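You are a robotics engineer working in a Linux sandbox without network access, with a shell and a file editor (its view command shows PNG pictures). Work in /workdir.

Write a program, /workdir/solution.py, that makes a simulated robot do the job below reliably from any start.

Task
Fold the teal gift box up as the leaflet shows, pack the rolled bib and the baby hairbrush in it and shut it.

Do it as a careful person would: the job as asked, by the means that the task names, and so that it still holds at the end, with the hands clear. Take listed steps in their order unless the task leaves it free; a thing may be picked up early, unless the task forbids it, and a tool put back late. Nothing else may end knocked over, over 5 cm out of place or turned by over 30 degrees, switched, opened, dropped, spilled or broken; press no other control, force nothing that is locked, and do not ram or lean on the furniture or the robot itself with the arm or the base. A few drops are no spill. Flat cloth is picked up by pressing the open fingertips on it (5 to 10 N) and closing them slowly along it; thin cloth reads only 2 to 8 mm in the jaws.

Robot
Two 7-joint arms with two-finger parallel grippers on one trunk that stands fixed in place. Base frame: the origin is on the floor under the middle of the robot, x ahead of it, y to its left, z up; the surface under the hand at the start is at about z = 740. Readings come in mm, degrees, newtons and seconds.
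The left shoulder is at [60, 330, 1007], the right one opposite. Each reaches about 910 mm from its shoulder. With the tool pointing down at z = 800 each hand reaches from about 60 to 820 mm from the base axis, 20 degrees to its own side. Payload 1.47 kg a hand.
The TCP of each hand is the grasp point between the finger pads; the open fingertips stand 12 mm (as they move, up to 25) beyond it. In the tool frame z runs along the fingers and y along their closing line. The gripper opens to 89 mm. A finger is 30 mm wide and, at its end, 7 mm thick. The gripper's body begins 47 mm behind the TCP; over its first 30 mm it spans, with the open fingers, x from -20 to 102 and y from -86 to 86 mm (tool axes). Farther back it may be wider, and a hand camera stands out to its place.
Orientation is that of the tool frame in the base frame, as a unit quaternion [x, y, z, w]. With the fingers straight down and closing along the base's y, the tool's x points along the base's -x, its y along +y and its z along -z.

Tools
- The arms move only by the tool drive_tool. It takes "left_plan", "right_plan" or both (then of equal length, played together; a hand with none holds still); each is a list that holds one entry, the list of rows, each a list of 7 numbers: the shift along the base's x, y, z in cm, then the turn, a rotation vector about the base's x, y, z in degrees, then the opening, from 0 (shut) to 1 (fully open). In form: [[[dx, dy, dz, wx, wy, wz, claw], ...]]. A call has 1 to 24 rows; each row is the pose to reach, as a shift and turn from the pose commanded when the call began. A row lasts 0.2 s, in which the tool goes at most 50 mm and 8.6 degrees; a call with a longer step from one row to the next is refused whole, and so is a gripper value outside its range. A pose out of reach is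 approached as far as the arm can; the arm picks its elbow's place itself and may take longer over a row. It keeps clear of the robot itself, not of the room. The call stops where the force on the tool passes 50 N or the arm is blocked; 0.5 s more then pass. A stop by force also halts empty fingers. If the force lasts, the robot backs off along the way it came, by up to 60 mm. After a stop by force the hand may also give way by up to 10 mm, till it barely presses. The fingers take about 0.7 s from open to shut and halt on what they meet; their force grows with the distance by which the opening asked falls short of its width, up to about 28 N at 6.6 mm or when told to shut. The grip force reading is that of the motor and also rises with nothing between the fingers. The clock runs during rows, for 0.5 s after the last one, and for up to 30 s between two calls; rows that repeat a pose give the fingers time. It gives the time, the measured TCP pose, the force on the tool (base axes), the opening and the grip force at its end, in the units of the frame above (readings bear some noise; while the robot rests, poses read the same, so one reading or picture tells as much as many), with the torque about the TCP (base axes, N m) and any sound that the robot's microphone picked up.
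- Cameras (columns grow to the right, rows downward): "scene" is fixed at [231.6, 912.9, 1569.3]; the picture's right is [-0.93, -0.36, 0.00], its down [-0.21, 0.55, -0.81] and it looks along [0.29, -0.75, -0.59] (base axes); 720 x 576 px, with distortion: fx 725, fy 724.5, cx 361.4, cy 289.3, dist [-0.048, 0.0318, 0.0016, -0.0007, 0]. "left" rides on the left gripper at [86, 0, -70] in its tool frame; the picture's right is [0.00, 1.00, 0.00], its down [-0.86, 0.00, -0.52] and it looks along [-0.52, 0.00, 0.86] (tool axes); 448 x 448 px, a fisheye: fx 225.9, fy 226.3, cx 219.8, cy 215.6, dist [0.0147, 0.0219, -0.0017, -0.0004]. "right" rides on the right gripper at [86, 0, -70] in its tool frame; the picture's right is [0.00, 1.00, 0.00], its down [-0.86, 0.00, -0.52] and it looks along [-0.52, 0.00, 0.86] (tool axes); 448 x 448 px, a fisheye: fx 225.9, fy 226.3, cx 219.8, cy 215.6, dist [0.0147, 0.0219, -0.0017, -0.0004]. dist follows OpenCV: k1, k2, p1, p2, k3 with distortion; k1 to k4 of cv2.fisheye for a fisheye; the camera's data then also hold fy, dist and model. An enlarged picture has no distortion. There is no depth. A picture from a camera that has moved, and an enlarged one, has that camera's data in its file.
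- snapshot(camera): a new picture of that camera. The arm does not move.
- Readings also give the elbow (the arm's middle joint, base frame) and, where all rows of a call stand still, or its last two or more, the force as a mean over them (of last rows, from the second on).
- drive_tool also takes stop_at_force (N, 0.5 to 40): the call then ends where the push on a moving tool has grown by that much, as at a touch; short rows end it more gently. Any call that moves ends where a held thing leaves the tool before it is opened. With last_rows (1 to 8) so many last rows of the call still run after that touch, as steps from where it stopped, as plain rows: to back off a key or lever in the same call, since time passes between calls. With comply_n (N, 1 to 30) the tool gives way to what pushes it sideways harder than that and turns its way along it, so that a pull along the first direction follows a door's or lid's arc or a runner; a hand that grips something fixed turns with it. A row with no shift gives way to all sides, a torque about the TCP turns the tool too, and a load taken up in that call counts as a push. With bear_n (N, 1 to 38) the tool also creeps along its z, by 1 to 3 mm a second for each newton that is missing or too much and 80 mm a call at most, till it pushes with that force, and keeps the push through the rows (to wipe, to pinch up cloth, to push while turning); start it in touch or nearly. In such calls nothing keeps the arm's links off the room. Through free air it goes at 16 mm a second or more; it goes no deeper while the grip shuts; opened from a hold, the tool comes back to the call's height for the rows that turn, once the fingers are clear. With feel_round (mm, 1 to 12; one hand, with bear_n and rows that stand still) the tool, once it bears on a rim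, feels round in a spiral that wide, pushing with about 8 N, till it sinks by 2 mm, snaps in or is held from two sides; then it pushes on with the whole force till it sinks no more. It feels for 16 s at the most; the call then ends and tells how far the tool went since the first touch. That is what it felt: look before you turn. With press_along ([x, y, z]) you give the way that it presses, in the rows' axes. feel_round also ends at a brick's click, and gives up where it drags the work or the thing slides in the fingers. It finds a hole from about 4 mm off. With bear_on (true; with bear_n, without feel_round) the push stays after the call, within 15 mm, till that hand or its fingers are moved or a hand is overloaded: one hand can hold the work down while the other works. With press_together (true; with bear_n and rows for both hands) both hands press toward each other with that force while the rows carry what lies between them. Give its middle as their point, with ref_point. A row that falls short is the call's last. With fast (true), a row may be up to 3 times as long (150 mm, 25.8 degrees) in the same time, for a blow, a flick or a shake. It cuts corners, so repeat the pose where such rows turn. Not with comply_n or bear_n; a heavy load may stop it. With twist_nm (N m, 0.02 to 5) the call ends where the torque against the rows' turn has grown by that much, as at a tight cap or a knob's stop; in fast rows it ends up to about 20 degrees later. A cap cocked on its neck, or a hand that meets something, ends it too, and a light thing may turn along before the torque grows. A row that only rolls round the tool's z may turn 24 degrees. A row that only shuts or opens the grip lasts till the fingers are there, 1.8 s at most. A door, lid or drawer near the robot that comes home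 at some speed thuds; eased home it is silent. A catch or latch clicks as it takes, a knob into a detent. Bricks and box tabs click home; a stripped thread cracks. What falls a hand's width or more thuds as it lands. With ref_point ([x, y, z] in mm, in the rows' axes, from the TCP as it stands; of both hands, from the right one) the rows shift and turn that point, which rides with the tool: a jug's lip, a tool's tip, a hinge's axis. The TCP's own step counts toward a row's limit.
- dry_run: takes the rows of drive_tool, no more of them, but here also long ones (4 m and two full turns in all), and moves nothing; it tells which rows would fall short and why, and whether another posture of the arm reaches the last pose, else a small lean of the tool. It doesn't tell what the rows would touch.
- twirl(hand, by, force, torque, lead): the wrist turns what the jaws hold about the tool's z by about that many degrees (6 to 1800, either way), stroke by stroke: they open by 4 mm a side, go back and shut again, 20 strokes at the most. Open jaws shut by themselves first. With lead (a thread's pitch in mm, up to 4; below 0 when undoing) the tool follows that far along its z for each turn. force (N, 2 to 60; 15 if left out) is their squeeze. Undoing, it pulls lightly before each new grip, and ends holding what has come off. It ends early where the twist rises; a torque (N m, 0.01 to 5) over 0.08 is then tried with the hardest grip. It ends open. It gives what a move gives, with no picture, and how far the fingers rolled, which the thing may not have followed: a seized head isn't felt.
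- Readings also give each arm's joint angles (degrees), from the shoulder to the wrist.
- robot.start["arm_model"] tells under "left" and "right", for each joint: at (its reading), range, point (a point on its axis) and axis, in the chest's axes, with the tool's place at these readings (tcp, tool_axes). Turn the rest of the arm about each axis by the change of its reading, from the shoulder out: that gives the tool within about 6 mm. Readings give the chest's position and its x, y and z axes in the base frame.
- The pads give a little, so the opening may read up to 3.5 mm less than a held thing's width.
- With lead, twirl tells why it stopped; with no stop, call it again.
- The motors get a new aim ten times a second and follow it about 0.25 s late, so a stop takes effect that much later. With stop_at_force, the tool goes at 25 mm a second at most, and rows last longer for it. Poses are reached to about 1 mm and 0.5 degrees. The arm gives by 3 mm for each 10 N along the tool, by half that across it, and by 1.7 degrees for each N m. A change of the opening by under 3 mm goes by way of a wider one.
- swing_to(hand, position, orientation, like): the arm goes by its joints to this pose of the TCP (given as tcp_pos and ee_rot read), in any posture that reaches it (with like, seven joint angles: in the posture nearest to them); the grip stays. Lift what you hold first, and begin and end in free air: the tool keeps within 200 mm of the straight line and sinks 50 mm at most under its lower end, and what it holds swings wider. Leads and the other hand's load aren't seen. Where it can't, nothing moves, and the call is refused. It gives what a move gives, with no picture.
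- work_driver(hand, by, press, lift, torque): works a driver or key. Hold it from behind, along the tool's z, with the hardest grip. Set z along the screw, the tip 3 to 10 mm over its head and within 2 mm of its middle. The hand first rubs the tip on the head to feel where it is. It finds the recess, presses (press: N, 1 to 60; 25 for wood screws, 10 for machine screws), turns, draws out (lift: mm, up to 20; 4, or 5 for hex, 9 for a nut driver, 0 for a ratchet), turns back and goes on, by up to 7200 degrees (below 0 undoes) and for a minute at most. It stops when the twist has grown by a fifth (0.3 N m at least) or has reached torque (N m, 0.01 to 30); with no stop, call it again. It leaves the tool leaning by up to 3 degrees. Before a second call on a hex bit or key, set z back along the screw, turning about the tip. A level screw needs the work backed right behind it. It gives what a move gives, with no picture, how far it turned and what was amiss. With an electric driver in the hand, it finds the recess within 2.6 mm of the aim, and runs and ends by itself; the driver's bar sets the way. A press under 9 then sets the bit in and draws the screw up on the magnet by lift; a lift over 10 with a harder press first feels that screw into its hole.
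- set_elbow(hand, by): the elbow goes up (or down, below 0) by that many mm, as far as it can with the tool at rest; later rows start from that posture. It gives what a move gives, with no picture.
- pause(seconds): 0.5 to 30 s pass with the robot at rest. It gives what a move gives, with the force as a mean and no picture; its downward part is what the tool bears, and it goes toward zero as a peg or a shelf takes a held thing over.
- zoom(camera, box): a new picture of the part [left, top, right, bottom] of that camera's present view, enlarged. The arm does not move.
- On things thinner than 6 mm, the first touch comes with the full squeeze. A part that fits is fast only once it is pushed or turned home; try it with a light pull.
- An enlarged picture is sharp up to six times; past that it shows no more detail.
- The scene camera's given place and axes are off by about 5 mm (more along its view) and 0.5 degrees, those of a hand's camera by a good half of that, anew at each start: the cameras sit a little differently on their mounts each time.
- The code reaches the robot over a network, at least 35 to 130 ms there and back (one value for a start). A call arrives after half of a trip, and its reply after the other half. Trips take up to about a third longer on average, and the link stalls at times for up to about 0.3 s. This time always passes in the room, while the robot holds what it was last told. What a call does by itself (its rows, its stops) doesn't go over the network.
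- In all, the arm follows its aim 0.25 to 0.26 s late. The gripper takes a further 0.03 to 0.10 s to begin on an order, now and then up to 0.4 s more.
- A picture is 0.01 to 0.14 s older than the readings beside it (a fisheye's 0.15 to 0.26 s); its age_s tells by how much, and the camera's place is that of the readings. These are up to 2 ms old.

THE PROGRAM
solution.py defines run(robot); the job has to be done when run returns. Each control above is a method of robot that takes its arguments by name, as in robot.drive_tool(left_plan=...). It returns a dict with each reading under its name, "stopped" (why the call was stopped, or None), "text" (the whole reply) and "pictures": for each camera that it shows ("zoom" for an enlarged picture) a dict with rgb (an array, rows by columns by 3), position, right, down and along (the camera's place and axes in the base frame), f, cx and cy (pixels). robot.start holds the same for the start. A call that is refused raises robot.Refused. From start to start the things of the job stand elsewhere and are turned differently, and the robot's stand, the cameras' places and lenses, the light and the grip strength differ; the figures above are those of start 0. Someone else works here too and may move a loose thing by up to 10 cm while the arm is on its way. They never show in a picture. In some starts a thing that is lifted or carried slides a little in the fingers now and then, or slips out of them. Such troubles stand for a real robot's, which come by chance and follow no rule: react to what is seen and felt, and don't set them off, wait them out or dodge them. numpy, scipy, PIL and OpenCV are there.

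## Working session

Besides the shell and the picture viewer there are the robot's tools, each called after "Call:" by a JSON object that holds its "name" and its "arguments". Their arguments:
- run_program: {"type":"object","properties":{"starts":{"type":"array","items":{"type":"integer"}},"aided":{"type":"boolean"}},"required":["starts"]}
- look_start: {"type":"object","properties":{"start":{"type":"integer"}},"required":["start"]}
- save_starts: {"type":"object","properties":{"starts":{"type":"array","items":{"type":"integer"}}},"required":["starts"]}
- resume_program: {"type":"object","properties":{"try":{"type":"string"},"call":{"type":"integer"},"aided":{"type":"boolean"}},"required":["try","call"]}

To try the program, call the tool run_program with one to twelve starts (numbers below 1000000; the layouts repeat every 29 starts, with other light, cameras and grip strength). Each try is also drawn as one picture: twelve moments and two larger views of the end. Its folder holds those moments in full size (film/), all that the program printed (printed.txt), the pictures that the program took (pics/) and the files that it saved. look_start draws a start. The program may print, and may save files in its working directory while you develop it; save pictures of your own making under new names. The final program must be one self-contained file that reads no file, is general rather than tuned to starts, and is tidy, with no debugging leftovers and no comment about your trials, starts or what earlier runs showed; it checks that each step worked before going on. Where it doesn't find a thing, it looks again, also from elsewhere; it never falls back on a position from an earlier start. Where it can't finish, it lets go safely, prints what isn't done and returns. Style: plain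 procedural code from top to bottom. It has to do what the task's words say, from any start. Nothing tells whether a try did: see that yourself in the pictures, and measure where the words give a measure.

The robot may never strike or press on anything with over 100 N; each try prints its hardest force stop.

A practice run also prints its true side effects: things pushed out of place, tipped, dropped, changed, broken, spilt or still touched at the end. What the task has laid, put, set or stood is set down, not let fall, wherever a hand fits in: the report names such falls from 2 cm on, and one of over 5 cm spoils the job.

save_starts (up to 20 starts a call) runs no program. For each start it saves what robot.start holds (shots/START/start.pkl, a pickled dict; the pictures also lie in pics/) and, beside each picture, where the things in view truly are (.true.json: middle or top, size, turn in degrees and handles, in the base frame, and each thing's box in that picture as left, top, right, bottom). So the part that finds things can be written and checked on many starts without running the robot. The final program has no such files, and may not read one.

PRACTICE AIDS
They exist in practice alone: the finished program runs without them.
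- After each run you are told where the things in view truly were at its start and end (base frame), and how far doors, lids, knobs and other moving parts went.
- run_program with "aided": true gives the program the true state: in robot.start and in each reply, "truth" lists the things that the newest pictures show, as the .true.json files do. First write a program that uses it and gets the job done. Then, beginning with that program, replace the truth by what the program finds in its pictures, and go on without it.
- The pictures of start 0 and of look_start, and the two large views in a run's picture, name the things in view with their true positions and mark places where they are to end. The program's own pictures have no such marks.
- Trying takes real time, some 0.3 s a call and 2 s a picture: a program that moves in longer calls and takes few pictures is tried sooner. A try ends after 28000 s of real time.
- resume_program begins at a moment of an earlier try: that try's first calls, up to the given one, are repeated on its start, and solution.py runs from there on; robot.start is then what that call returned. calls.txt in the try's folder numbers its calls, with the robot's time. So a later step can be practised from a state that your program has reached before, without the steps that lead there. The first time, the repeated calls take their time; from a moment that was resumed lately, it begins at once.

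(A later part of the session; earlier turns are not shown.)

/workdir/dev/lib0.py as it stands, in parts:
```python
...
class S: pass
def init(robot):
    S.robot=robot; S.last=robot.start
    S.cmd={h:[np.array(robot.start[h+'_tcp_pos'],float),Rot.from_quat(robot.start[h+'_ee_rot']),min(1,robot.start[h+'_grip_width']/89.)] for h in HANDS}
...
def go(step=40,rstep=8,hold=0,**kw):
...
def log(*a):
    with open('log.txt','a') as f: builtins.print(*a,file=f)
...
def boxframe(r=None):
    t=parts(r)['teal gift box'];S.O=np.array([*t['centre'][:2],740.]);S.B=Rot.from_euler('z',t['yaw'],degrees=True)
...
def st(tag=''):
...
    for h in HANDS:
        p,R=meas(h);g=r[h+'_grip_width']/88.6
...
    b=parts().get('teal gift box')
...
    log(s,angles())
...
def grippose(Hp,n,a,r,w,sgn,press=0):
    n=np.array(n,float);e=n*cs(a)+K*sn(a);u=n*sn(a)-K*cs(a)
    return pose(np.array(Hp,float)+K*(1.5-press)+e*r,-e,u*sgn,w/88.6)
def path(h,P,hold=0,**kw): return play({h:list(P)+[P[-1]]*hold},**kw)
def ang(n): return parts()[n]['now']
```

```bash
cd /workdir; cat > dev/e.py <<'E'
def run(robot):
    init(robot);boxframe()
    h='right';H=53;Hp=np.array([-96.5,0,0]);n=np.array([-1,0,0])
    go(left=((450,400,1000),None,1))
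    st('now')
    for A,T in ((90,0),(90,15),(115,0),(135,0),(135,15),(150,0)):
        a=ang('left side');a=max(a,45)
        go(right=grippose(Hp,n,a,65,30,1));go(right=grippose(Hp,n,a,25,30,1));go(right=grippose(Hp,n,a,25,0,1),hold=3);st('gripped')
        path(h,[grippose(Hp,n,b,25,0,1,1) for b in np.linspace(a,A,int((A-a)/7)+2)],hold=2);st('at %d'%A)
        log('   torque',S.B.inv().apply(S.last['right_ft_torque'])*1000)
        if T: S.last=robot.pause(seconds=T);log('   torque',S.B.inv().apply(S.last['right_ft_torque'])*1000)
        path(h,[grippose(Hp,n,b,25,0,1,1) for b in np.linspace(A,A-30,5)])
        go(right=grippose(Hp,n,A-35,35,60,1),hold=2)
        go(right=grippose(Hp,n,A-35,70,60,1));st('free');boxframe()
    S.last=robot.pause(seconds=10);st('10s')
    S.last=robot.pause(seconds=20);st('30s')
E
cat dev/lib0.py dev/e.py > solution.py; tail -2 runs/018_start0/calls.txt
```

```text
21 37.7 s drive_tool
22 40.5 s drive_tool
```

Call:
{"name": "resume_program", "arguments": {"try": "018_start0", "call": 22, "aided": true}}

```text
start 0: the program ran to its end; ended at 169 s after 47 calls; force stops 0; side effects: none; picture: runs/019_start0/film.png
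truly, at the start (base frame, mm): teal gift box middle [609.0, -131.0, 741.0], turned -7.0 degrees; rolled bib middle [717.0, 280.0, 753.0], turned 29.0 degrees; teal gift box inside top [609.0, -130.0, 743.0], turned -7.0 degrees; baby hairbrush middle [629.0, -412.0, 752.0], turned 24.0 degrees; teal gift box left front ear middle [475.0, -218.0, 741.0], turned to -0.0 degrees (shut 90.0, open 0.0); teal gift box inner wall middle [590.0, -293.0, 741.0], turned to -0.0 degrees (shut 90.0, open 0.0); teal gift box wall top middle [593.0, -264.0, 741.0], turned to -0.0 degrees (shut 90.0, open 0.0); teal gift box front wall middle [597.0, -234.0, 741.0], turned to -0.0 degrees (shut 90.0, open 0.0); teal gift box left lid wing middle [522.0, 85.0, 741.0], turned to 0.0 degrees (shut 90.0, open 0.0); teal gift box left back ear middle [499.0, -15.0, 741.0], turned to 0.0 degrees (shut 90.0, open 0.0); teal gift box left side middle [487.0, -117.0, 741.0], turned to 0.0 degrees (shut 90.0, open 0.0); teal gift box lid middle [633.0, 68.0, 741.0], turned to 0.0 degrees (shut 90.0, open 0.0); thumb nut middle [525.0, -560.0, 748.0], turned 90.0 degrees; teal gift box back wall middle [622.0, -29.0, 741.0], turned to -0.0 degrees (shut 90.0, open 0.0); teal gift box right front ear middle [719.0, -248.0, 741.0], turned to -0.0 degrees (shut 90.0, open 0.0); teal gift box lid flap middle [644.0, 161.0, 741.0], turned to 0.0 degrees (shut 90.0, open 0.0)
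truly, at the end (base frame, mm): teal gift box middle [649.0, -131.0, 742.0], turned 0.0 degrees; rolled bib middle [717.0, 280.0, 753.0], turned 29.0 degrees; teal gift box inside top [649.0, -129.0, 743.0], turned 0.0 degrees; baby hairbrush middle [629.0, -412.0, 752.0], turned 24.0 degrees; teal gift box left side middle [546.0, -132.0, 768.0], turned to 77.6 degrees (shut 90.0, open 0.0); teal gift box left back ear middle [546.0, -29.0, 767.0], turned to 0.2 degrees (shut 90.0, open 0.0); teal gift box left front ear middle [547.0, -234.0, 767.0], turned to -0.1 degrees (shut 90.0, open 0.0); teal gift box back wall middle [648.0, -28.0, 742.0], turned to -0.0 degrees (shut 90.0, open 0.0); teal gift box front wall middle [649.0, -234.0, 742.0], turned to 0.1 degrees (shut 90.0, open 0.0); teal gift box wall top middle [650.0, -264.0, 742.0], turned to -0.0 degrees (shut 90.0, open 0.0); teal gift box inner wall middle [650.0, -293.0, 742.0], turned to -0.0 degrees (shut 90.0, open 0.0); teal gift box right side middle [772.0, -130.0, 742.0], turned to 0.4 degrees (shut 90.0, open 0.0); teal gift box left lid wing middle [535.0, 73.0, 742.0], turned to 0.0 degrees (shut 90.0, open 0.0); teal gift box lid middle [647.0, 70.0, 741.0], turned to 0.0 degrees (shut 90.0, open 0.0); teal gift box right back ear middle [771.0, -27.0, 742.0], turned to 0.2 degrees (shut 90.0, open 0.0); teal gift box right front ear middle [772.0, -232.0, 742.0], turned to 0.2 degrees (shut 90.0, open 0.0)
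truly, parts that move: teal gift box left front ear turns from 90 (shut) to 0 (open) degrees: -0 at the start, -0.1 to -0 on the way, -0.1 at the end; teal gift box inner wall turns from 90 (shut) to 0 (open) degrees: -0 at the start, -0 to -0 on the way, -0 at the end; teal gift box wall top turns from 90 (shut) to 0 (open) degrees: -0 at the start, -0 to -0 on the way, -0 at the end; teal gift box front wall turns from 90 (shut) to 0 (open) degrees: -0 at the start, -0 to 0.7 on the way, 0.1 at the end; teal gift box left lid wing turns from 90 (shut) to 0 (open) degrees: 0 at the start, 0 to 0 on the way, 0 at the end; teal gift box left back ear turns from 90 (shut) to 0 (open) degrees: 0 at the start, 0 to 0.2 on the way, 0.2 at the end; teal gift box left side turns from 90 (shut) to 0 (open) degrees: 0 at the start, 0 to 131.3 on the way, 77.6 at the end; teal gift box lid turns from 90 (shut) to 0 (open) degrees: 0 at the start, -0.2 to 0 on the way, 0 at the end
```

```bash
cd /workdir; cat $(ls -d runs/*|tail -1)/log.txt| sed 's/|l [^|]*//'
```

```text
now t=44|r -166.5 -17.1 91.7 F -0 -1 0|box 0 0 1 -1 0 ls=39
gripped t=49|r -113.1 0.8 18.7 F -0 -1 1 w2.6 g25|box 0 0 2 -1 0 ls=45
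at 90 t=52|r -96.7 1.1 25.9 F -1 1 4 w2.6 g25|box 0 0 1 -1 0 ls=90
   torque [-198.6  -83.5  -60. ]
free t=55|r -135.7 -0.1 58.1 F -0 1 0 w60.0 g0|box 1 -1 2 -1 0 ls=45
gripped t=58|r -113.6 0.3 18.6 F -1 0 1 w3.2 g25|box 0 0 1 -1 0 ls=45
at 90 t=61|r -97.0 0.7 26.4 F -1 0 4 w2.5 g25|box -0 1 1 -1 0 ls=90
   torque [231.5 -86.  -30. ]
   torque [ 142.4 -137.5   30. ]
free t=80|r -137.1 1.5 58.7 F -1 1 -0 w60.0 g0|box 0 0 1 -1 0 ls=52
gripped t=84|r -111.6 0.8 21.2 F -0 -0 0 w2.9 g25|box 0 0 2 -1 0 ls=52
at 115 t=87|r -86.9 0.8 24.3 F -1 1 5 w2.9 g25|box -1 -0 1 -1 0 ls=115
   torque [140.2  -7.6 -10. ]
free t=90|r -109.3 -0.0 70.0 F -0 -1 -0 w60.0 g0|box 3 0 2 -1 0 ls=59
gripped t=94|r -109.2 0.5 22.8 F -1 0 0 w2.5 g25|box 0 0 2 -1 0 ls=60
   ! right d as far as the arm can: row 12 (row 12: the arm is stretched; short by 3.0 mm and 3.0 degrees)
at 135 t=97|r -80.1 0.3 20.0 F 2 1 3 w3.4 g25|box 0 0 1 -1 0 ls=131
   torque [-88.9 -61.6  20. ]
free t=101|r -86.1 0.1 71.0 F 0 1 0 w59.7 g0|box 6 0 2 0 0 ls=68
gripped t=105|r -106.3 0.9 27.1 F 1 -1 1 w2.8 g24|box 2 0 2 0 0 ls=65
at 135 t=108|r -83.0 -0.0 22.8 F 2 1 6 w2.8 g25|box -5 0 1 0 0 ls=131
   torque [-30.  30. -30.]
   torque [-10.  10. -20.]
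free t=128|r -88.7 0.1 71.8 F 1 0 0 w59.6 g0|box -1 2 1 0 0 ls=78
gripped t=132|r -104.8 -0.2 28.4 F 1 0 1 w2.9 g25|box 0 -2 2 0 0 ls=73
   ! right d as far as the arm can: row 11 (row 11: the arm is stretched; short by 8.0 mm and 8.0 degrees)
at 150 t=135|r -83.1 -0.5 22.7 F 0 -0 6 w2.9 g25|box -5 -2 1 0 0 ls=131
   torque [40. 80. 20.]
free t=138|r -74.1 -1.5 73.2 F -1 0 -0 w59.6 g0|box 5 -2 2 0 0 ls=78
10s t=149|r -79.0 0.8 74.0 F 0 -1 -0 w59.6 g0|box 0 0 2 0 0 ls=78
30s t=169|r -79.0 0.8 74.0 F 0 0 0 w59.6 g0|box 0 0 2 0 0 ls=78
```

```bash
cd /workdir && ls && cat dev/lib0.py && cat dev/e.py
```

```text
dev
pics
runs
shots
solution.py
start0
tmp
import numpy as np, time, pickle, cv2
from scipy.spatial.transform import Rotation as Rot, Slerp
np.set_printoptions(precision=1, suppress=True, linewidth=200)
HANDS=('left','right')
class S: pass
def init(robot):
    S.robot=robot; S.last=robot.start
    S.cmd={h:[np.array(robot.start[h+'_tcp_pos'],float),Rot.from_quat(robot.start[h+'_ee_rot']),min(1,robot.start[h+'_grip_width']/89.)] for h in HANDS}
def meas(h,r=None):
    r=r or S.last
    return np.array(r[h+'_tcp_pos'],float),Rot.from_quat(r[h+'_ee_rot'])
def tool(z,y):
    z=np.array(z,float);z/=np.linalg.norm(z);y=np.array(y,float);y=y-z*(y@z);y/=np.linalg.norm(y)
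    return Rot.from_matrix(np.column_stack([np.cross(y,z),y,z]))
def go(step=40,rstep=8,hold=0,**kw):
    tg={h:kw.pop(h) for h in HANDS if h in kw}
    n=1
    for h,(p,R,g) in tg.items():
        p0,R0,g0=S.cmd[h]
        p=p0 if p is None else np.array(p,float);R=R0 if R is None else R;g=g0 if g is None else g
        tg[h]=(p,R,g)
        n=max(n,int(np.ceil(np.linalg.norm(p-p0)/step)),int(np.ceil(np.degrees((R*R0.inv()).magnitude())/rstep)))
    paths={}
    for h,(p,R,g) in tg.items():
        p0,R0,g0=S.cmd[h];w=(R*R0.inv()).as_rotvec()
        paths[h]=[(p0+(p-p0)*t,Rot.from_rotvec(w*t)*R0,g) for t in list(np.arange(1,n+1)/n)+[1]*hold]
    return play(paths,**kw)
def play(paths,**kw):
    n=len(next(iter(paths.values())))
    for i in range(0,n,24):
        a={}
        for h,P in paths.items():
            p0,R0,_=S.cmd[h]
            a[h+'_plan']=[[[*map(float,(p-p0)/10),*map(float,np.degrees((R*R0.inv()).as_rotvec())),float(g)] for p,R,g in P[i:i+24]]]
        r=S.robot.drive_tool(**a,**kw);S.last=r
        for l in r['text'].split('\n'):
            if 'reach' in l: log('   !',l[:5],l[-95:])
            elif ('stopped' in l and 'as was asked' not in l) or 'sound' in l or 'hear' in l: log('   !',l[:260])
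        for h,P in paths.items():
            S.cmd[h]=list(P[i:i+24][-1])
            if r['stopped']: S.cmd[h][:2]=meas(h)
        if r['stopped']:
            break
    return r
def proj(c,P):
    P=np.atleast_2d(np.array(P,float))-np.array(c['position'])
    x,y,z=P@np.array(c['right']),P@np.array(c['down']),P@np.array(c['along'])
    m=c.get('model');d=c.get('dist')
    if m=='fisheye':
        r=np.hypot(x,y)+1e-9;t=np.arctan2(r,z);td=t*(1+d[0]*t**2+d[1]*t**4+d[2]*t**6+d[3]*t**8)
        a,b=x/r*td,y/r*td
    else:
        a,b=x/z,y/z
        if d is not None:
            r2=a*a+b*b;k=1+d[0]*r2+d[1]*r2**2+d[4]*r2**3
            a,b=a*k+2*d[2]*a*b+d[3]*(r2+2*a*a),b*k+d[2]*(r2+2*b*b)+2*d[3]*a*b
    return np.column_stack([c['f']*a+c['cx'],c.get('fy',c['f'])*b+c['cy']])
def zoomat(c,P,half,cam='scene'):
    u,v=proj(c,P)[0];s=c['f']*half/np.linalg.norm(np.array(P)-c['position'])
    H,W=c['rgb'].shape[:2]
    return S.robot.zoom(camera=cam,box=[int(max(0,u-s*W/H)),int(max(0,v-s)),int(min(W,u+s*W/H)),int(min(H,v+s))])
import builtins
def log(*a):
    with open('log.txt','a') as f: builtins.print(*a,file=f)
def swing(h,p,R,like=None):
    kw={} if like is None else dict(like=list(map(float,like)))
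    r=S.robot.swing_to(hand=h,position=list(map(float,p)),orientation=list(map(float,R.as_quat())),**kw);S.last=r
    S.cmd[h][:2]=[np.array(p,float),R]
    return r
def parts(r=None):
    r=r or S.last
    return {t['name'].replace('teal gift box ',''):t for t in r.get('truth',[])}
def angles(r=None):
    return ' '.join('%s=%.0f'%(''.join(w[0] for w in k.split()) if k!='lid' else 'lid',t['now']) for k,t in sorted(parts(r).items()) if 'now' in t and abs(t['now'])>1.5)
def boxframe(r=None):
    t=parts(r)['teal gift box'];S.O=np.array([*t['centre'][:2],740.]);S.B=Rot.from_euler('z',t['yaw'],degrees=True)
def W(p): return S.O+S.B.apply(p)
def tipz(g):
    return np.sqrt(55**2-(g*44.3-8.6)**2)-30.0
def pose(tip,z,y,g,side=0,off=0):
    R=S.B*tool(z,y)
    return (W(tip)-R.apply([0,side*(g*44.3+off),tipz(g)]),R,g)
def st(tag=''):
    r=S.last;s=tag+' t=%.0f'%r['time_s']
    for h in HANDS:
        p,R=meas(h);g=r[h+'_grip_width']/88.6
        s+='|%s %.1f %.1f %.1f F %.0f %.0f %.0f'%(h[0],*tip(h),*force(h))+(' w%.1f g%.0f'%(r[h+'_grip_width'],r[h+'_grip_force']) if g>.01 else '')
    b=parts().get('teal gift box')
    if b: s+='|box %.0f %.0f %.0f %.0f %.0f'%(*S.B.inv().apply(b['centre']-S.O),b['yaw'],b['tilt'])
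    log(s,angles())
def snap(half=220,P=(0,0,30)):
    return zoomat(S.robot.start['pictures']['scene'] if 'scene' in S.robot.start['pictures'] else S.robot.snapshot(camera='scene')['pictures']['scene'],W(P),half)
DN=(0,0,-1)
def rel(h,d,**kw):
    return go(**{h:(S.cmd[h][0]+S.B.apply(d),None,None)},**kw)
def tip(h):
    p,R=meas(h);return S.B.inv().apply(p+R.apply([0,0,tipz(S.last[h+'_grip_width']/88.6)])-S.O)
def force(h): return S.B.inv().apply(S.last[h+'_force'])
K=np.array([0,0,1.])
def sn(a): return np.sin(np.radians(a))
def cs(a): return np.cos(np.radians(a))
def pinchpose(Hp,n,d,th,w,sgn,press=0):
    n=np.array(n,float);u=n*cs(th)+K*sn(th);z=n*sn(th)-K*cs(th)
    Q=np.array(Hp,float)-n*d+K*(3-press)
    if th>0: Q=Q+K*6.5*sn(th)
    return pose(Q+u*w/2,z,u*sgn,w/88.6)
def grippose(Hp,n,a,r,w,sgn,press=0):
    n=np.array(n,float);e=n*cs(a)+K*sn(a);u=n*sn(a)-K*cs(a)
    return pose(np.array(Hp,float)+K*(1.5-press)+e*r,-e,u*sgn,w/88.6)
def path(h,P,hold=0,**kw): return play({h:list(P)+[P[-1]]*hold},**kw)
def ang(n): return parts()[n]['now']
def run(robot):
    init(robot);boxframe()
    h='right';H=53;Hp=np.array([-96.5,0,0]);n=np.array([-1,0,0])
    go(left=((450,400,1000),None,1))
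    st('now')
    for A,T in ((90,0),(90,15),(115,0),(135,0),(135,15),(150,0)):
        a=ang('left side');a=max(a,45)
        go(right=grippose(Hp,n,a,65,30,1));go(right=grippose(Hp,n,a,25,30,1));go(right=grippose(Hp,n,a,25,0,1),hold=3);st('gripped')
        path(h,[grippose(Hp,n,b,25,0,1,1) for b in np.linspace(a,A,int((A-a)/7)+2)],hold=2);st('at %d'%A)
        log('   torque',S.B.inv().apply(S.last['right_ft_torque'])*1000)
        if T: S.last=robot.pause(seconds=T);log('   torque',S.B.inv().apply(S.last['right_ft_torque'])*1000)
        path(h,[grippose(Hp,n,b,25,0,1,1) for b in np.linspace(A,A-30,5)])
        go(right=grippose(Hp,n,A-35,35,60,1),hold=2)
        go(right=grippose(Hp,n,A-35,70,60,1));st('free');boxframe()
    S.last=robot.pause(seconds=10);st('10s')
    S.last=robot.pause(seconds=20);st('30s')
```

View /workdir/start0/pics/000_scene.png

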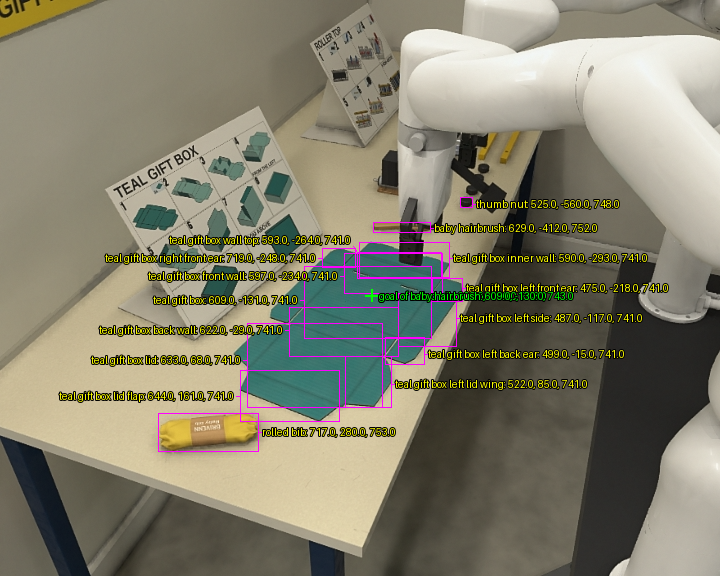

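```bash
cd /workdir && ls runs tmp pics dev; python3 -c "
import json
d=json.load(open('shots/0/pics/000_scene.true.json'))
for t in d: print(json.dumps(t)[:420])
"; python3 -c "
import pickle
s=pickle.load(open('shots/0/start.pkl','rb'))
print(s.keys()); print(s['arm_model'])
"
```

```text
dev:
e.py
lib0.py
rect.py

pics:

runs:
003_start5
004_start8
005_start0
006_start0
007_start0
008_start0
009_start0
010_start0
011_start0
012_start0
013_start0
014_start0
015_start0
016_start0
017_start0
018_start0
019_start0

tmp:
a.png
a.py
m0.png
m12.png
m24.png
"time_s"
"things"
dict_keys(['stopped', 'text', 'time_s', 'left_tcp_pos', 'left_ee_rot', 'left_force', 'left_ft_torque', 'left_grip_width', 'left_grip_force', 'left_joint angles', 'left_elbow', 'right_tcp_pos', 'right_ee_rot', 'right_force', 'right_ft_torque', 'right_grip_width', 'right_grip_force', 'right_joint angles', 'right_elbow', 'chest position', 'chest axes', 'pictures', 'arm_model'])
{'left': {'at': [28.92, -2.11, 3.33, 107.65, 0.12, 74.47, -147.77], 'range': [[-175.0, 175.0], [-116.0, 118.0], [-175.0, 175.0], [-3.0, 181.0], [-175.0, 175.0], [-95.0, 178.0], [-175.0, 175.0]], 'point': [[60.0, 330.0, 0.0], [60.0, 330.0, 0.0], [50.5, 335.2, 292.8], [94.9, 307.2, 294.7], [391.6, 120.1, 277.7], [391.6, 120.1, 277.7], [455.9, 79.6, 180.6]], 'axis': [[0.0, 0.0, -1.0], [0.4836, 0.8753, 0.0], [0.0323, -0.0178, -0.9993], [0.5336, 0.8458, 0.0021], [-0.8152, 0.5136, 0.2679], [0.5331, 0.8461, 0.0001], [0.0001, -0.0001, 1.0]], 'slides': [False, False, False, False, False, False, False], 'tcp': [455.9, 79.6, 30.9], 'tool_axes': [[-1.0, -0.0003, 0.0001], [-0.0003, 1.0, 0.0001], [-0.0001, 0.0001, -1.0]]}, 'right': {'at': [75.16, -30.02, -62.24, 123.47, -27.5, 73.55, -155.19], 'range': [[-175.0, 175.0], [-116.0, 118.0], [-175.0, 175.0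], [-3.0, 181.0], [-175.0, 175.0], [-95.0, 178.0], [-175.0, 175.0]], 'point': [[60.0, -330.0, 0.0], [60.0, -330.0, 0.0], [22.4, -471.7, 253.7], [72.8, -463.2, 265.9], [403.6, -349.5, 234.9], [403.6, -349.5, 234.9], [472.6, -317.6, 137.9]], 'axis': [[0.0, 0.0, 1.0], [-0.9666, 0.2562, 0.0], [-0.1282, -0.4837, 0.8658], [-0.2539, 0.8599, 0.4428], [0.8704, 0.4028, -0.2831], [-0.42, 0.9075, -0.0001], [0.0002, 0.0, -1.0]], 'slides': [False, False, False, False, False, False, False], 'tcp': [472.6, -317.6, -11.9], 'tool_axes': [[-1.0, -0.0004, -0.0002], [-0.0004, 1.0, 0.0], [0.0002, 0.0, -1.0]]}}
```

```bash
cd /workdir && python3 -c "
import json
d=json.load(open('shots/0/pics/000_scene.true.json'))
for t in d['things']: print(json.dumps(t)[:520])
"; ls runs/003_start5/pics runs/004_start8/pics | head -40; cat runs/019_start0/log.txt | tail -30
```

```text
{"name": "teal gift box", "centre": [609.0, -131.0, 741.0], "size": [193.0, 153.0, 3.0], "yaw": -7.0, "tilt": 0, "foot_top_z": [740.0, 743.0], "box": [304, 266, 431, 338]}
{"name": "rolled bib", "centre": [717.0, 280.0, 753.0], "size": [131.0, 47.0, 25.0], "yaw": 29.0, "tilt": 0, "foot_top_z": [740.0, 765.0], "box": [158, 413, 258, 451]}
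{"name": "teal gift box inside", "top": [609.0, -130.0, 743.0], "size": [166.0, 116.0], "yaw": -7.0}
{"name": "baby hairbrush", "centre": [629.0, -412.0, 752.0], "size": [136.0, 42.0, 25.0], "yaw": 24.0, "tilt": 0, "foot_top_z": [740.0, 765.0], "box": [373, 222, 430, 232]}
{"name": "teal gift box left front ear", "centre": [475.0, -218.0, 741.0], "handles": [[482.0, -242.0, 741.0]], "moves": "turns", "axis": [-0.99, 0.12, 0.0], "pivot": [478.0, -189.0, 741.0], "now": -0.0, "shut_open": [90.0, 0.0], "box": [432, 278, 462, 301]}
{"name": "teal gift box inner wall", "centre": [590.0, -293.0, 741.0], "handles": [[587.0, -311.0, 741.0]], "moves": "turns", "axis": [-0.99, 0.12, 0.0], "pivot": [593.0, -267.0, 741.0], "now": -0.0, "shut_open": [90.0, 0.0], "box": [359, 242, 449, 277]}
{"name": "teal gift box wall top", "centre": [593.0, -264.0, 741.0], "moves": "turns", "axis": [-0.99, 0.12, 0.0], "pivot": [594.0, -260.0, 741.0], "now": -0.0, "shut_open": [90.0, 0.0], "box": [357, 252, 441, 278]}
{"name": "teal gift box front wall", "centre": [597.0, -234.0, 741.0], "moves": "turns", "axis": [-0.99, 0.12, 0.0], "pivot": [600.0, -207.0, 741.0], "now": -0.0, "shut_open": [90.0, 0.0], "box": [344, 253, 442, 293]}
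{"name": "teal gift box left lid wing", "centre": [522.0, 85.0, 741.0], "handles": [[507.0, 100.0, 741.0]], "moves": "turns", "axis": [0.12, 0.99, 0.0], "pivot": [542.0, 79.0, 741.0], "now": 0.0, "shut_open": [90.0, 0.0], "box": [345, 356, 391, 407]}
{"name": "teal gift box left back ear", "centre": [499.0, -15.0, 741.0], "handles": [[513.0, 6.0, 741.0]], "moves": "turns", "axis": [0.99, -0.12, 0.0], "pivot": [495.0, -44.0, 741.0], "now": 0.0, "shut_open": [90.0, 0.0], "box": [385, 337, 424, 364]}
{"name": "teal gift box left side", "centre": [487.0, -117.0, 741.0], "moves": "turns", "axis": [0.12, 0.99, 0.0], "pivot": [513.0, -120.0, 741.0], "now": 0.0, "shut_open": [90.0, 0.0], "box": [398, 293, 456, 346]}
{"name": "teal gift box lid", "centre": [633.0, 68.0, 741.0], "moves": "turns", "axis": [0.99, -0.12, 0.0], "pivot": [625.0, -3.0, 741.0], "now": 0.0, "shut_open": [90.0, 0.0], "box": [247, 323, 382, 407]}
{"name": "thumb nut", "centre": [525.0, -560.0, 748.0], "size": [28.0, 28.0, 17.0], "yaw": 90.0, "tilt": 0, "foot_top_z": [740.0, 757.0], "box": [460, 197, 472, 207]}
{"name": "teal gift box back wall", "centre": [622.0, -29.0, 741.0], "moves": "turns", "axis": [0.99, -0.12, 0.0], "pivot": [618.0, -55.0, 741.0], "now": -0.0, "shut_open": [90.0, 0.0], "box": [289, 307, 398, 356]}
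{"name": "teal gift box right front ear", "centre": [719.0, -248.0, 741.0], "handles": [[712.0, -270.0, 741.0]], "moves": "turns", "axis": [-0.99, 0.12, 0.0], "pivot": [723.0, -219.0, 741.0], "now": -0.0, "shut_open": [90.0, 0.0], "box": [322, 248, 355, 267]}
{"name": "teal gift box lid flap", "centre": [644.0, 161.0, 741.0], "handles": [[646.0, 176.0, 741.0]], "moves": "turns", "axis": [0.99, -0.12, 0.0], "pivot": [642.0, 139.0, 741.0], "now": 0.0, "shut_open": [90.0, 0.0], "box": [240, 370, 339, 421]}
runs/003_start5/pics:
000_left.json
000_left.png
000_right.json
000_right.png
000_scene.json
000_scene.png
001_zoom.json
001_zoom.png
002_zoom.json
002_zoom.png
003_zoom.json
003_zoom.png
004_zoom.json
004_zoom.png
005_zoom.json
005_zoom.png
006_zoom.json
006_zoom.png
007_zoom.json
007_zoom.png
008_zoom.json
008_zoom.png

runs/004_start8/pics:
000_left.json
000_left.png
000_right.json
000_right.png
000_scene.json
000_scene.png
004_zoom.json
004_zoom.png
006_zoom.json
006_zoom.png
008_zoom.json
008_zoom.png
010_zoom.json
010_zoom.png
013_zoom.json
gripped t=49|l -196.0 522.2 249.9 F -1 1 -1 w88.8 g0|r -113.1 0.8 18.7 F -0 -1 1 w2.6 g25|box 0 0 2 -1 0 ls=45
at 90 t=52|l -196.1 522.3 250.0 F -0 1 0 w88.8 g0|r -96.7 1.1 25.9 F -1 1 4 w2.6 g25|box 0 0 1 -1 0 ls=90
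   torque [-198.6  -83.5  -60. ]
free t=55|l -196.0 522.0 249.9 F 0 0 0 w88.8 g0|r -135.7 -0.1 58.1 F -0 1 0 w60.0 g0|box 1 -1 2 -1 0 ls=45
gripped t=58|l -197.1 523.2 249.9 F -1 0 -0 w88.8 g0|r -113.6 0.3 18.6 F -1 0 1 w3.2 g25|box 0 0 1 -1 0 ls=45
at 90 t=61|l -197.1 523.3 250.0 F 0 0 -0 w88.8 g0|r -97.0 0.7 26.4 F -1 0 4 w2.5 g25|box -0 1 1 -1 0 ls=90
   torque [231.5 -86.  -30. ]
   torque [ 142.4 -137.5   30. ]
free t=80|l -197.1 523.4 249.9 F 0 1 0 w88.8 g0|r -137.1 1.5 58.7 F -1 1 -0 w60.0 g0|box 0 0 1 -1 0 ls=52
gripped t=84|l -197.0 523.2 249.9 F 0 0 0 w88.8 g0|r -111.6 0.8 21.2 F -0 -0 0 w2.9 g25|box 0 0 2 -1 0 ls=52
at 115 t=87|l -197.0 523.3 250.0 F -0 -0 0 w88.8 g0|r -86.9 0.8 24.3 F -1 1 5 w2.9 g25|box -1 -0 1 -1 0 ls=115
   torque [140.2  -7.6 -10. ]
free t=90|l -197.0 523.3 250.0 F 0 -0 0 w88.8 g0|r -109.3 -0.0 70.0 F -0 -1 -0 w60.0 g0|box 3 0 2 -1 0 ls=59
gripped t=94|l -200.0 523.1 249.9 F -1 -0 0 w88.8 g0|r -109.2 0.5 22.8 F -1 0 0 w2.5 g25|box 0 0 2 -1 0 ls=60
   ! right d as far as the arm can: row 12 (row 12: the arm is stretched; short by 3.0 mm and 3.0 degrees)
at 135 t=97|l -200.1 523.2 249.9 F -0 -1 -0 w88.8 g0|r -80.1 0.3 20.0 F 2 1 3 w3.4 g25|box 0 0 1 -1 0 ls=131
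   torque [-88.9 -61.6  20. ]
free t=101|l -200.0 523.1 249.9 F -0 -0 -0 w88.8 g0|r -86.1 0.1 71.0 F 0 1 0 w59.7 g0|box 6 0 2 0 0 ls=68
gripped t=105|l -196.9 526.5 249.9 F 1 -1 -0 w88.8 g0|r -106.3 0.9 27.1 F 1 -1 1 w2.8 g24|box 2 0 2 0 0 ls=65
at 135 t=108|l -197.0 526.6 250.0 F 0 0 -0 w88.8 g0|r -83.0 -0.0 22.8 F 2 1 6 w2.8 g25|box -5 0 1 0 0 ls=131
   torque [-30.  30. -30.]
   torque [-10.  10. -20.]
free t=128|l -196.9 526.5 249.9 F 0 0 1 w88.8 g0|r -88.7 0.1 71.8 F 1 0 0 w59.6 g0|box -1 2 1 0 0 ls=78
gripped t=132|l -195.9 524.5 249.9 F -0 0 -0 w88.8 g0|r -104.8 -0.2 28.4 F 1 0 1 w2.9 g25|box 0 -2 2 0 0 ls=73
   ! right d as far as the arm can: row 11 (row 11: the arm is stretched; short by 8.0 mm and 8.0 degrees)
at 150 t=135|l -195.9 524.5 249.9 F -0 -0 0 w88.8 g0|r -83.1 -0.5 22.7 F 0 -0 6 w2.9 g25|box -5 -2 1 0 0 ls=131
   torque [40. 80. 20.]
free t=138|l -195.8 524.5 249.9 F 0 -0 -0 w88.8 g0|r -74.1 -1.5 73.2 F -1 0 -0 w59.6 g0|box 5 -2 2 0 0 ls=78
10s t=149|l -201.0 526.5 249.9 F 0 0 0 w88.8 g0|r -79.0 0.8 74.0 F 0 -1 -0 w59.6 g0|box 0 0 2 0 0 ls=78
30s t=169|l -200.9 526.5 249.9 F -1 -0 1 w88.8 g0|r -79.0 0.8 74.0 F 0 0 0 w59.6 g0|box 0 0 2 0 0 ls=78
```

```bash
cd /workdir && python3 -c "
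from PIL import Image
import glob
fs=sorted(glob.glob('runs/003_start5/pics/00*_zoom.png'))
ims=[Image.open(f) for f in fs[:4]]
W=Image.new('RGB',(1440,1160))
for i,im in enumerate(ims): W.paste(im,((i%2)*720,(i//2)*580))
W.save('tmp/a.png')
"
```

```text
(no output)
```

View /workdir/tmp/a.png

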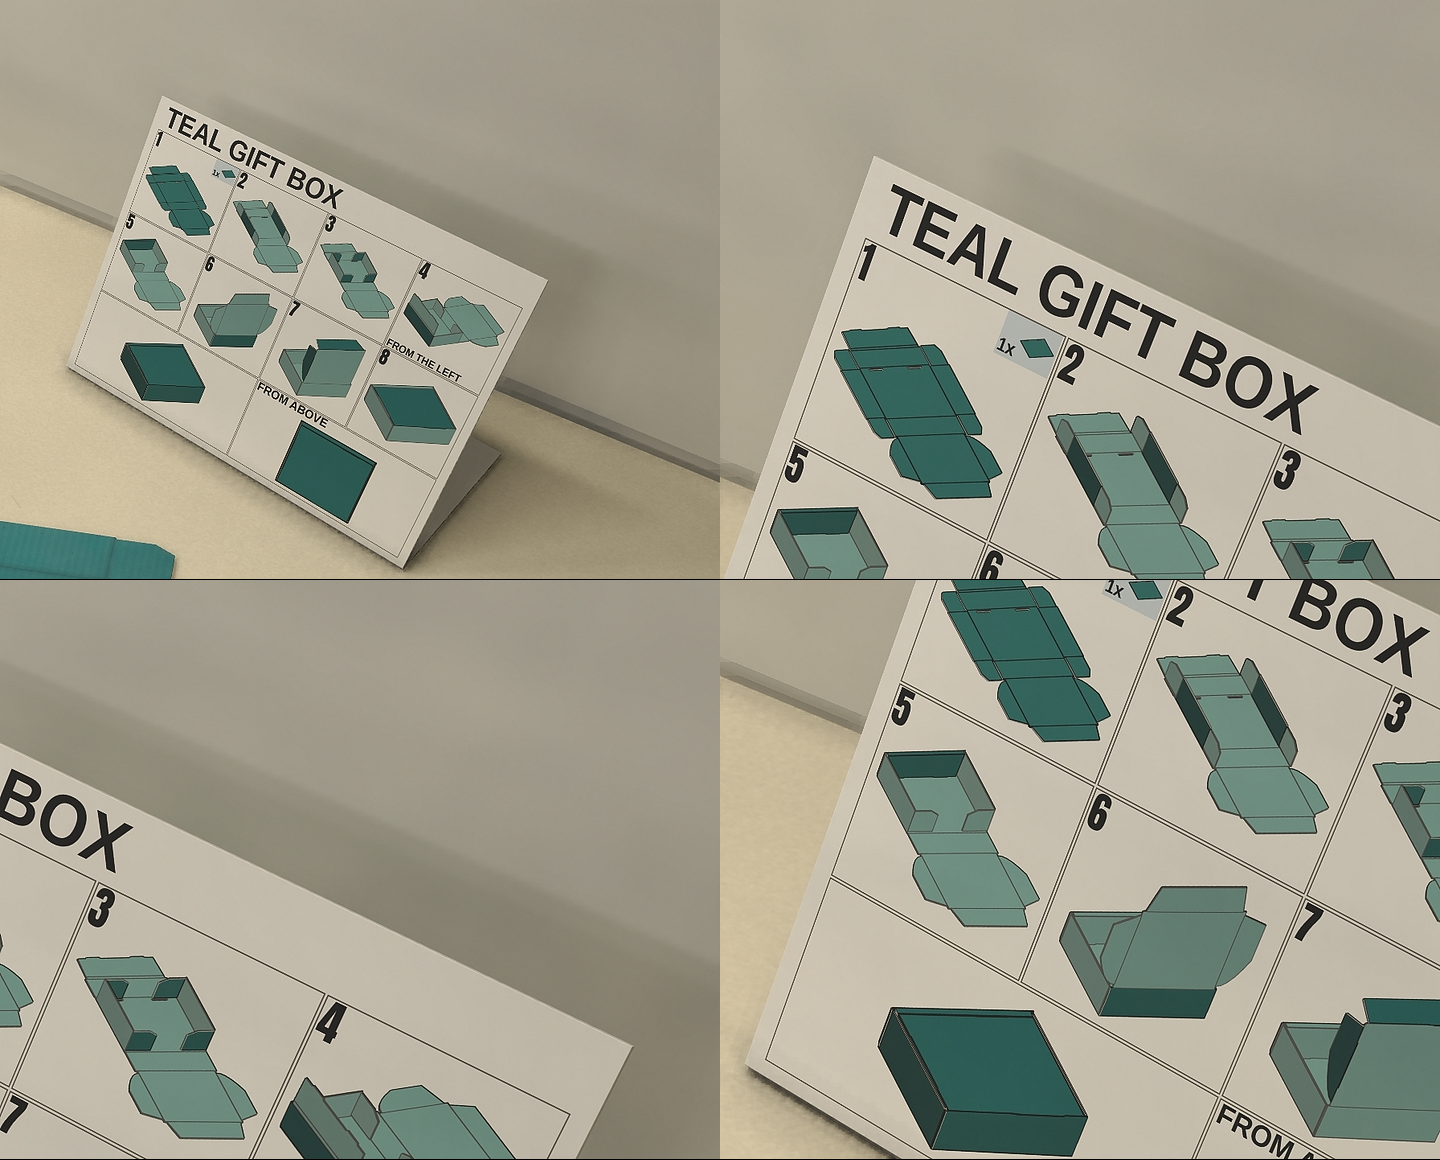

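```bash
cd /workdir && cat > dev/lay.py <<'E'
import json,glob,numpy as np,pickle
def layout(s):
    T={}
    for f in glob.glob(f'/workdir/shots/{s}/pics/*.true.json'):
        for t in json.load(open(f))['things']: T.setdefault(t['name'],t)
    b=T['teal gift box'];c=np.array(b['centre'][:2])
    lid=None
    for n,sg in (('lid',1),('lid flap',1),('back wall',1),('front wall',-1),('inner wall',-1)):
        if 'teal gift box '+n in T: lid=sg*(np.array(T['teal gift box '+n]['centre'][:2])-c);break
    a=np.radians(b['yaw']);by=np.array([-np.sin(a),np.cos(a)])
    if by@lid<0: by=-by
    bx=np.array([by[1],-by[0]])
    if bx[0]<0: bx=-bx
    return c,bx,by,T
if __name__=='__main__':
  for s in range(29):
    c,bx,by,T=layout(s);m=np.sign(by[1])
    F=np.array([60,-330*m]);L=np.array([60,330*m])
    P=lambda x,y:c+bx*x+by*y
    d=lambda p,S:np.linalg.norm(p-S)
    loc=lambda n:(np.array(T[n]['centre'][:2])-c)@np.array([bx,by]).T if n in T else (0,0)
    print('%2d c %4.0f %4.0f yaw %4.0f m%+d | farside F %3.0f L %3.0f | base F %3.0f L %3.0f | lid F %3.0f L %3.0f | farwing L %3.0f flap %3.0f| bib %4.0f %4.0f brush %4.0f %4.0f'%(s,*c,np.degrees(np.arctan2(bx[1]*m,bx[0])),m,d(P(150,0),F),d(P(150,0),L),d(c,F),d(c,L),d(P(0,200),F),d(P(0,200),L),d(P(137,215),L),d(P(0,318),L),*loc('rolled bib'),*loc('baby hairbrush')))
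E
python3 dev/lay.py
```

```text
 0 c  609 -131 yaw   -7 m+1 | farside F 721 L 847 | base F 584 L 717 | lid F 698 L 631 | farwing L 759 flap 605| bib   57  421 brush   54 -276
 1 c  597  -26 yaw   25 m+1 | farside F 767 L 734 | base F 617 L 644 | lid F 663 L 485 | farwing L 580 flap 408| bib  297  252 brush -113 -305
 2 c  585 -206 yaw    8 m+1 | farside F 689 L 848 | base F 539 L 750 | lid F 592 L 601 | farwing L 700 flap 529| bib   27  420 brush -148 -242
 3 c  564   55 yaw    2 m-1 | farside F 711 L 756 | base F 574 L 634 | lid F 687 L 530 | farwing L 655 flap 497| bib  -81 -251 brush   27  402
 4 c  600  -15 yaw  -15 m+1 | farside F 738 L 785 | base F 625 L 641 | lid F 780 L 611 | farwing L 748 flap 623| bib -118  304 brush   20 -317Traceback (most recent call last):
  File "/workdir/dev/lay.py", line 17, in <module>
    c,bx,by,T=layout(s);m=np.sign(by[1])
              ~~~~~~^^^
  File "/workdir/dev/lay.py", line 11, in layout
    if by@lid<0: by=-by
       ~~^~~~
ValueError: matmul: Input operand 1 does not have enough dimensions (has 0, gufunc core with signature (n?,k),(k,m?)->(n?,m?) requires 1)
```

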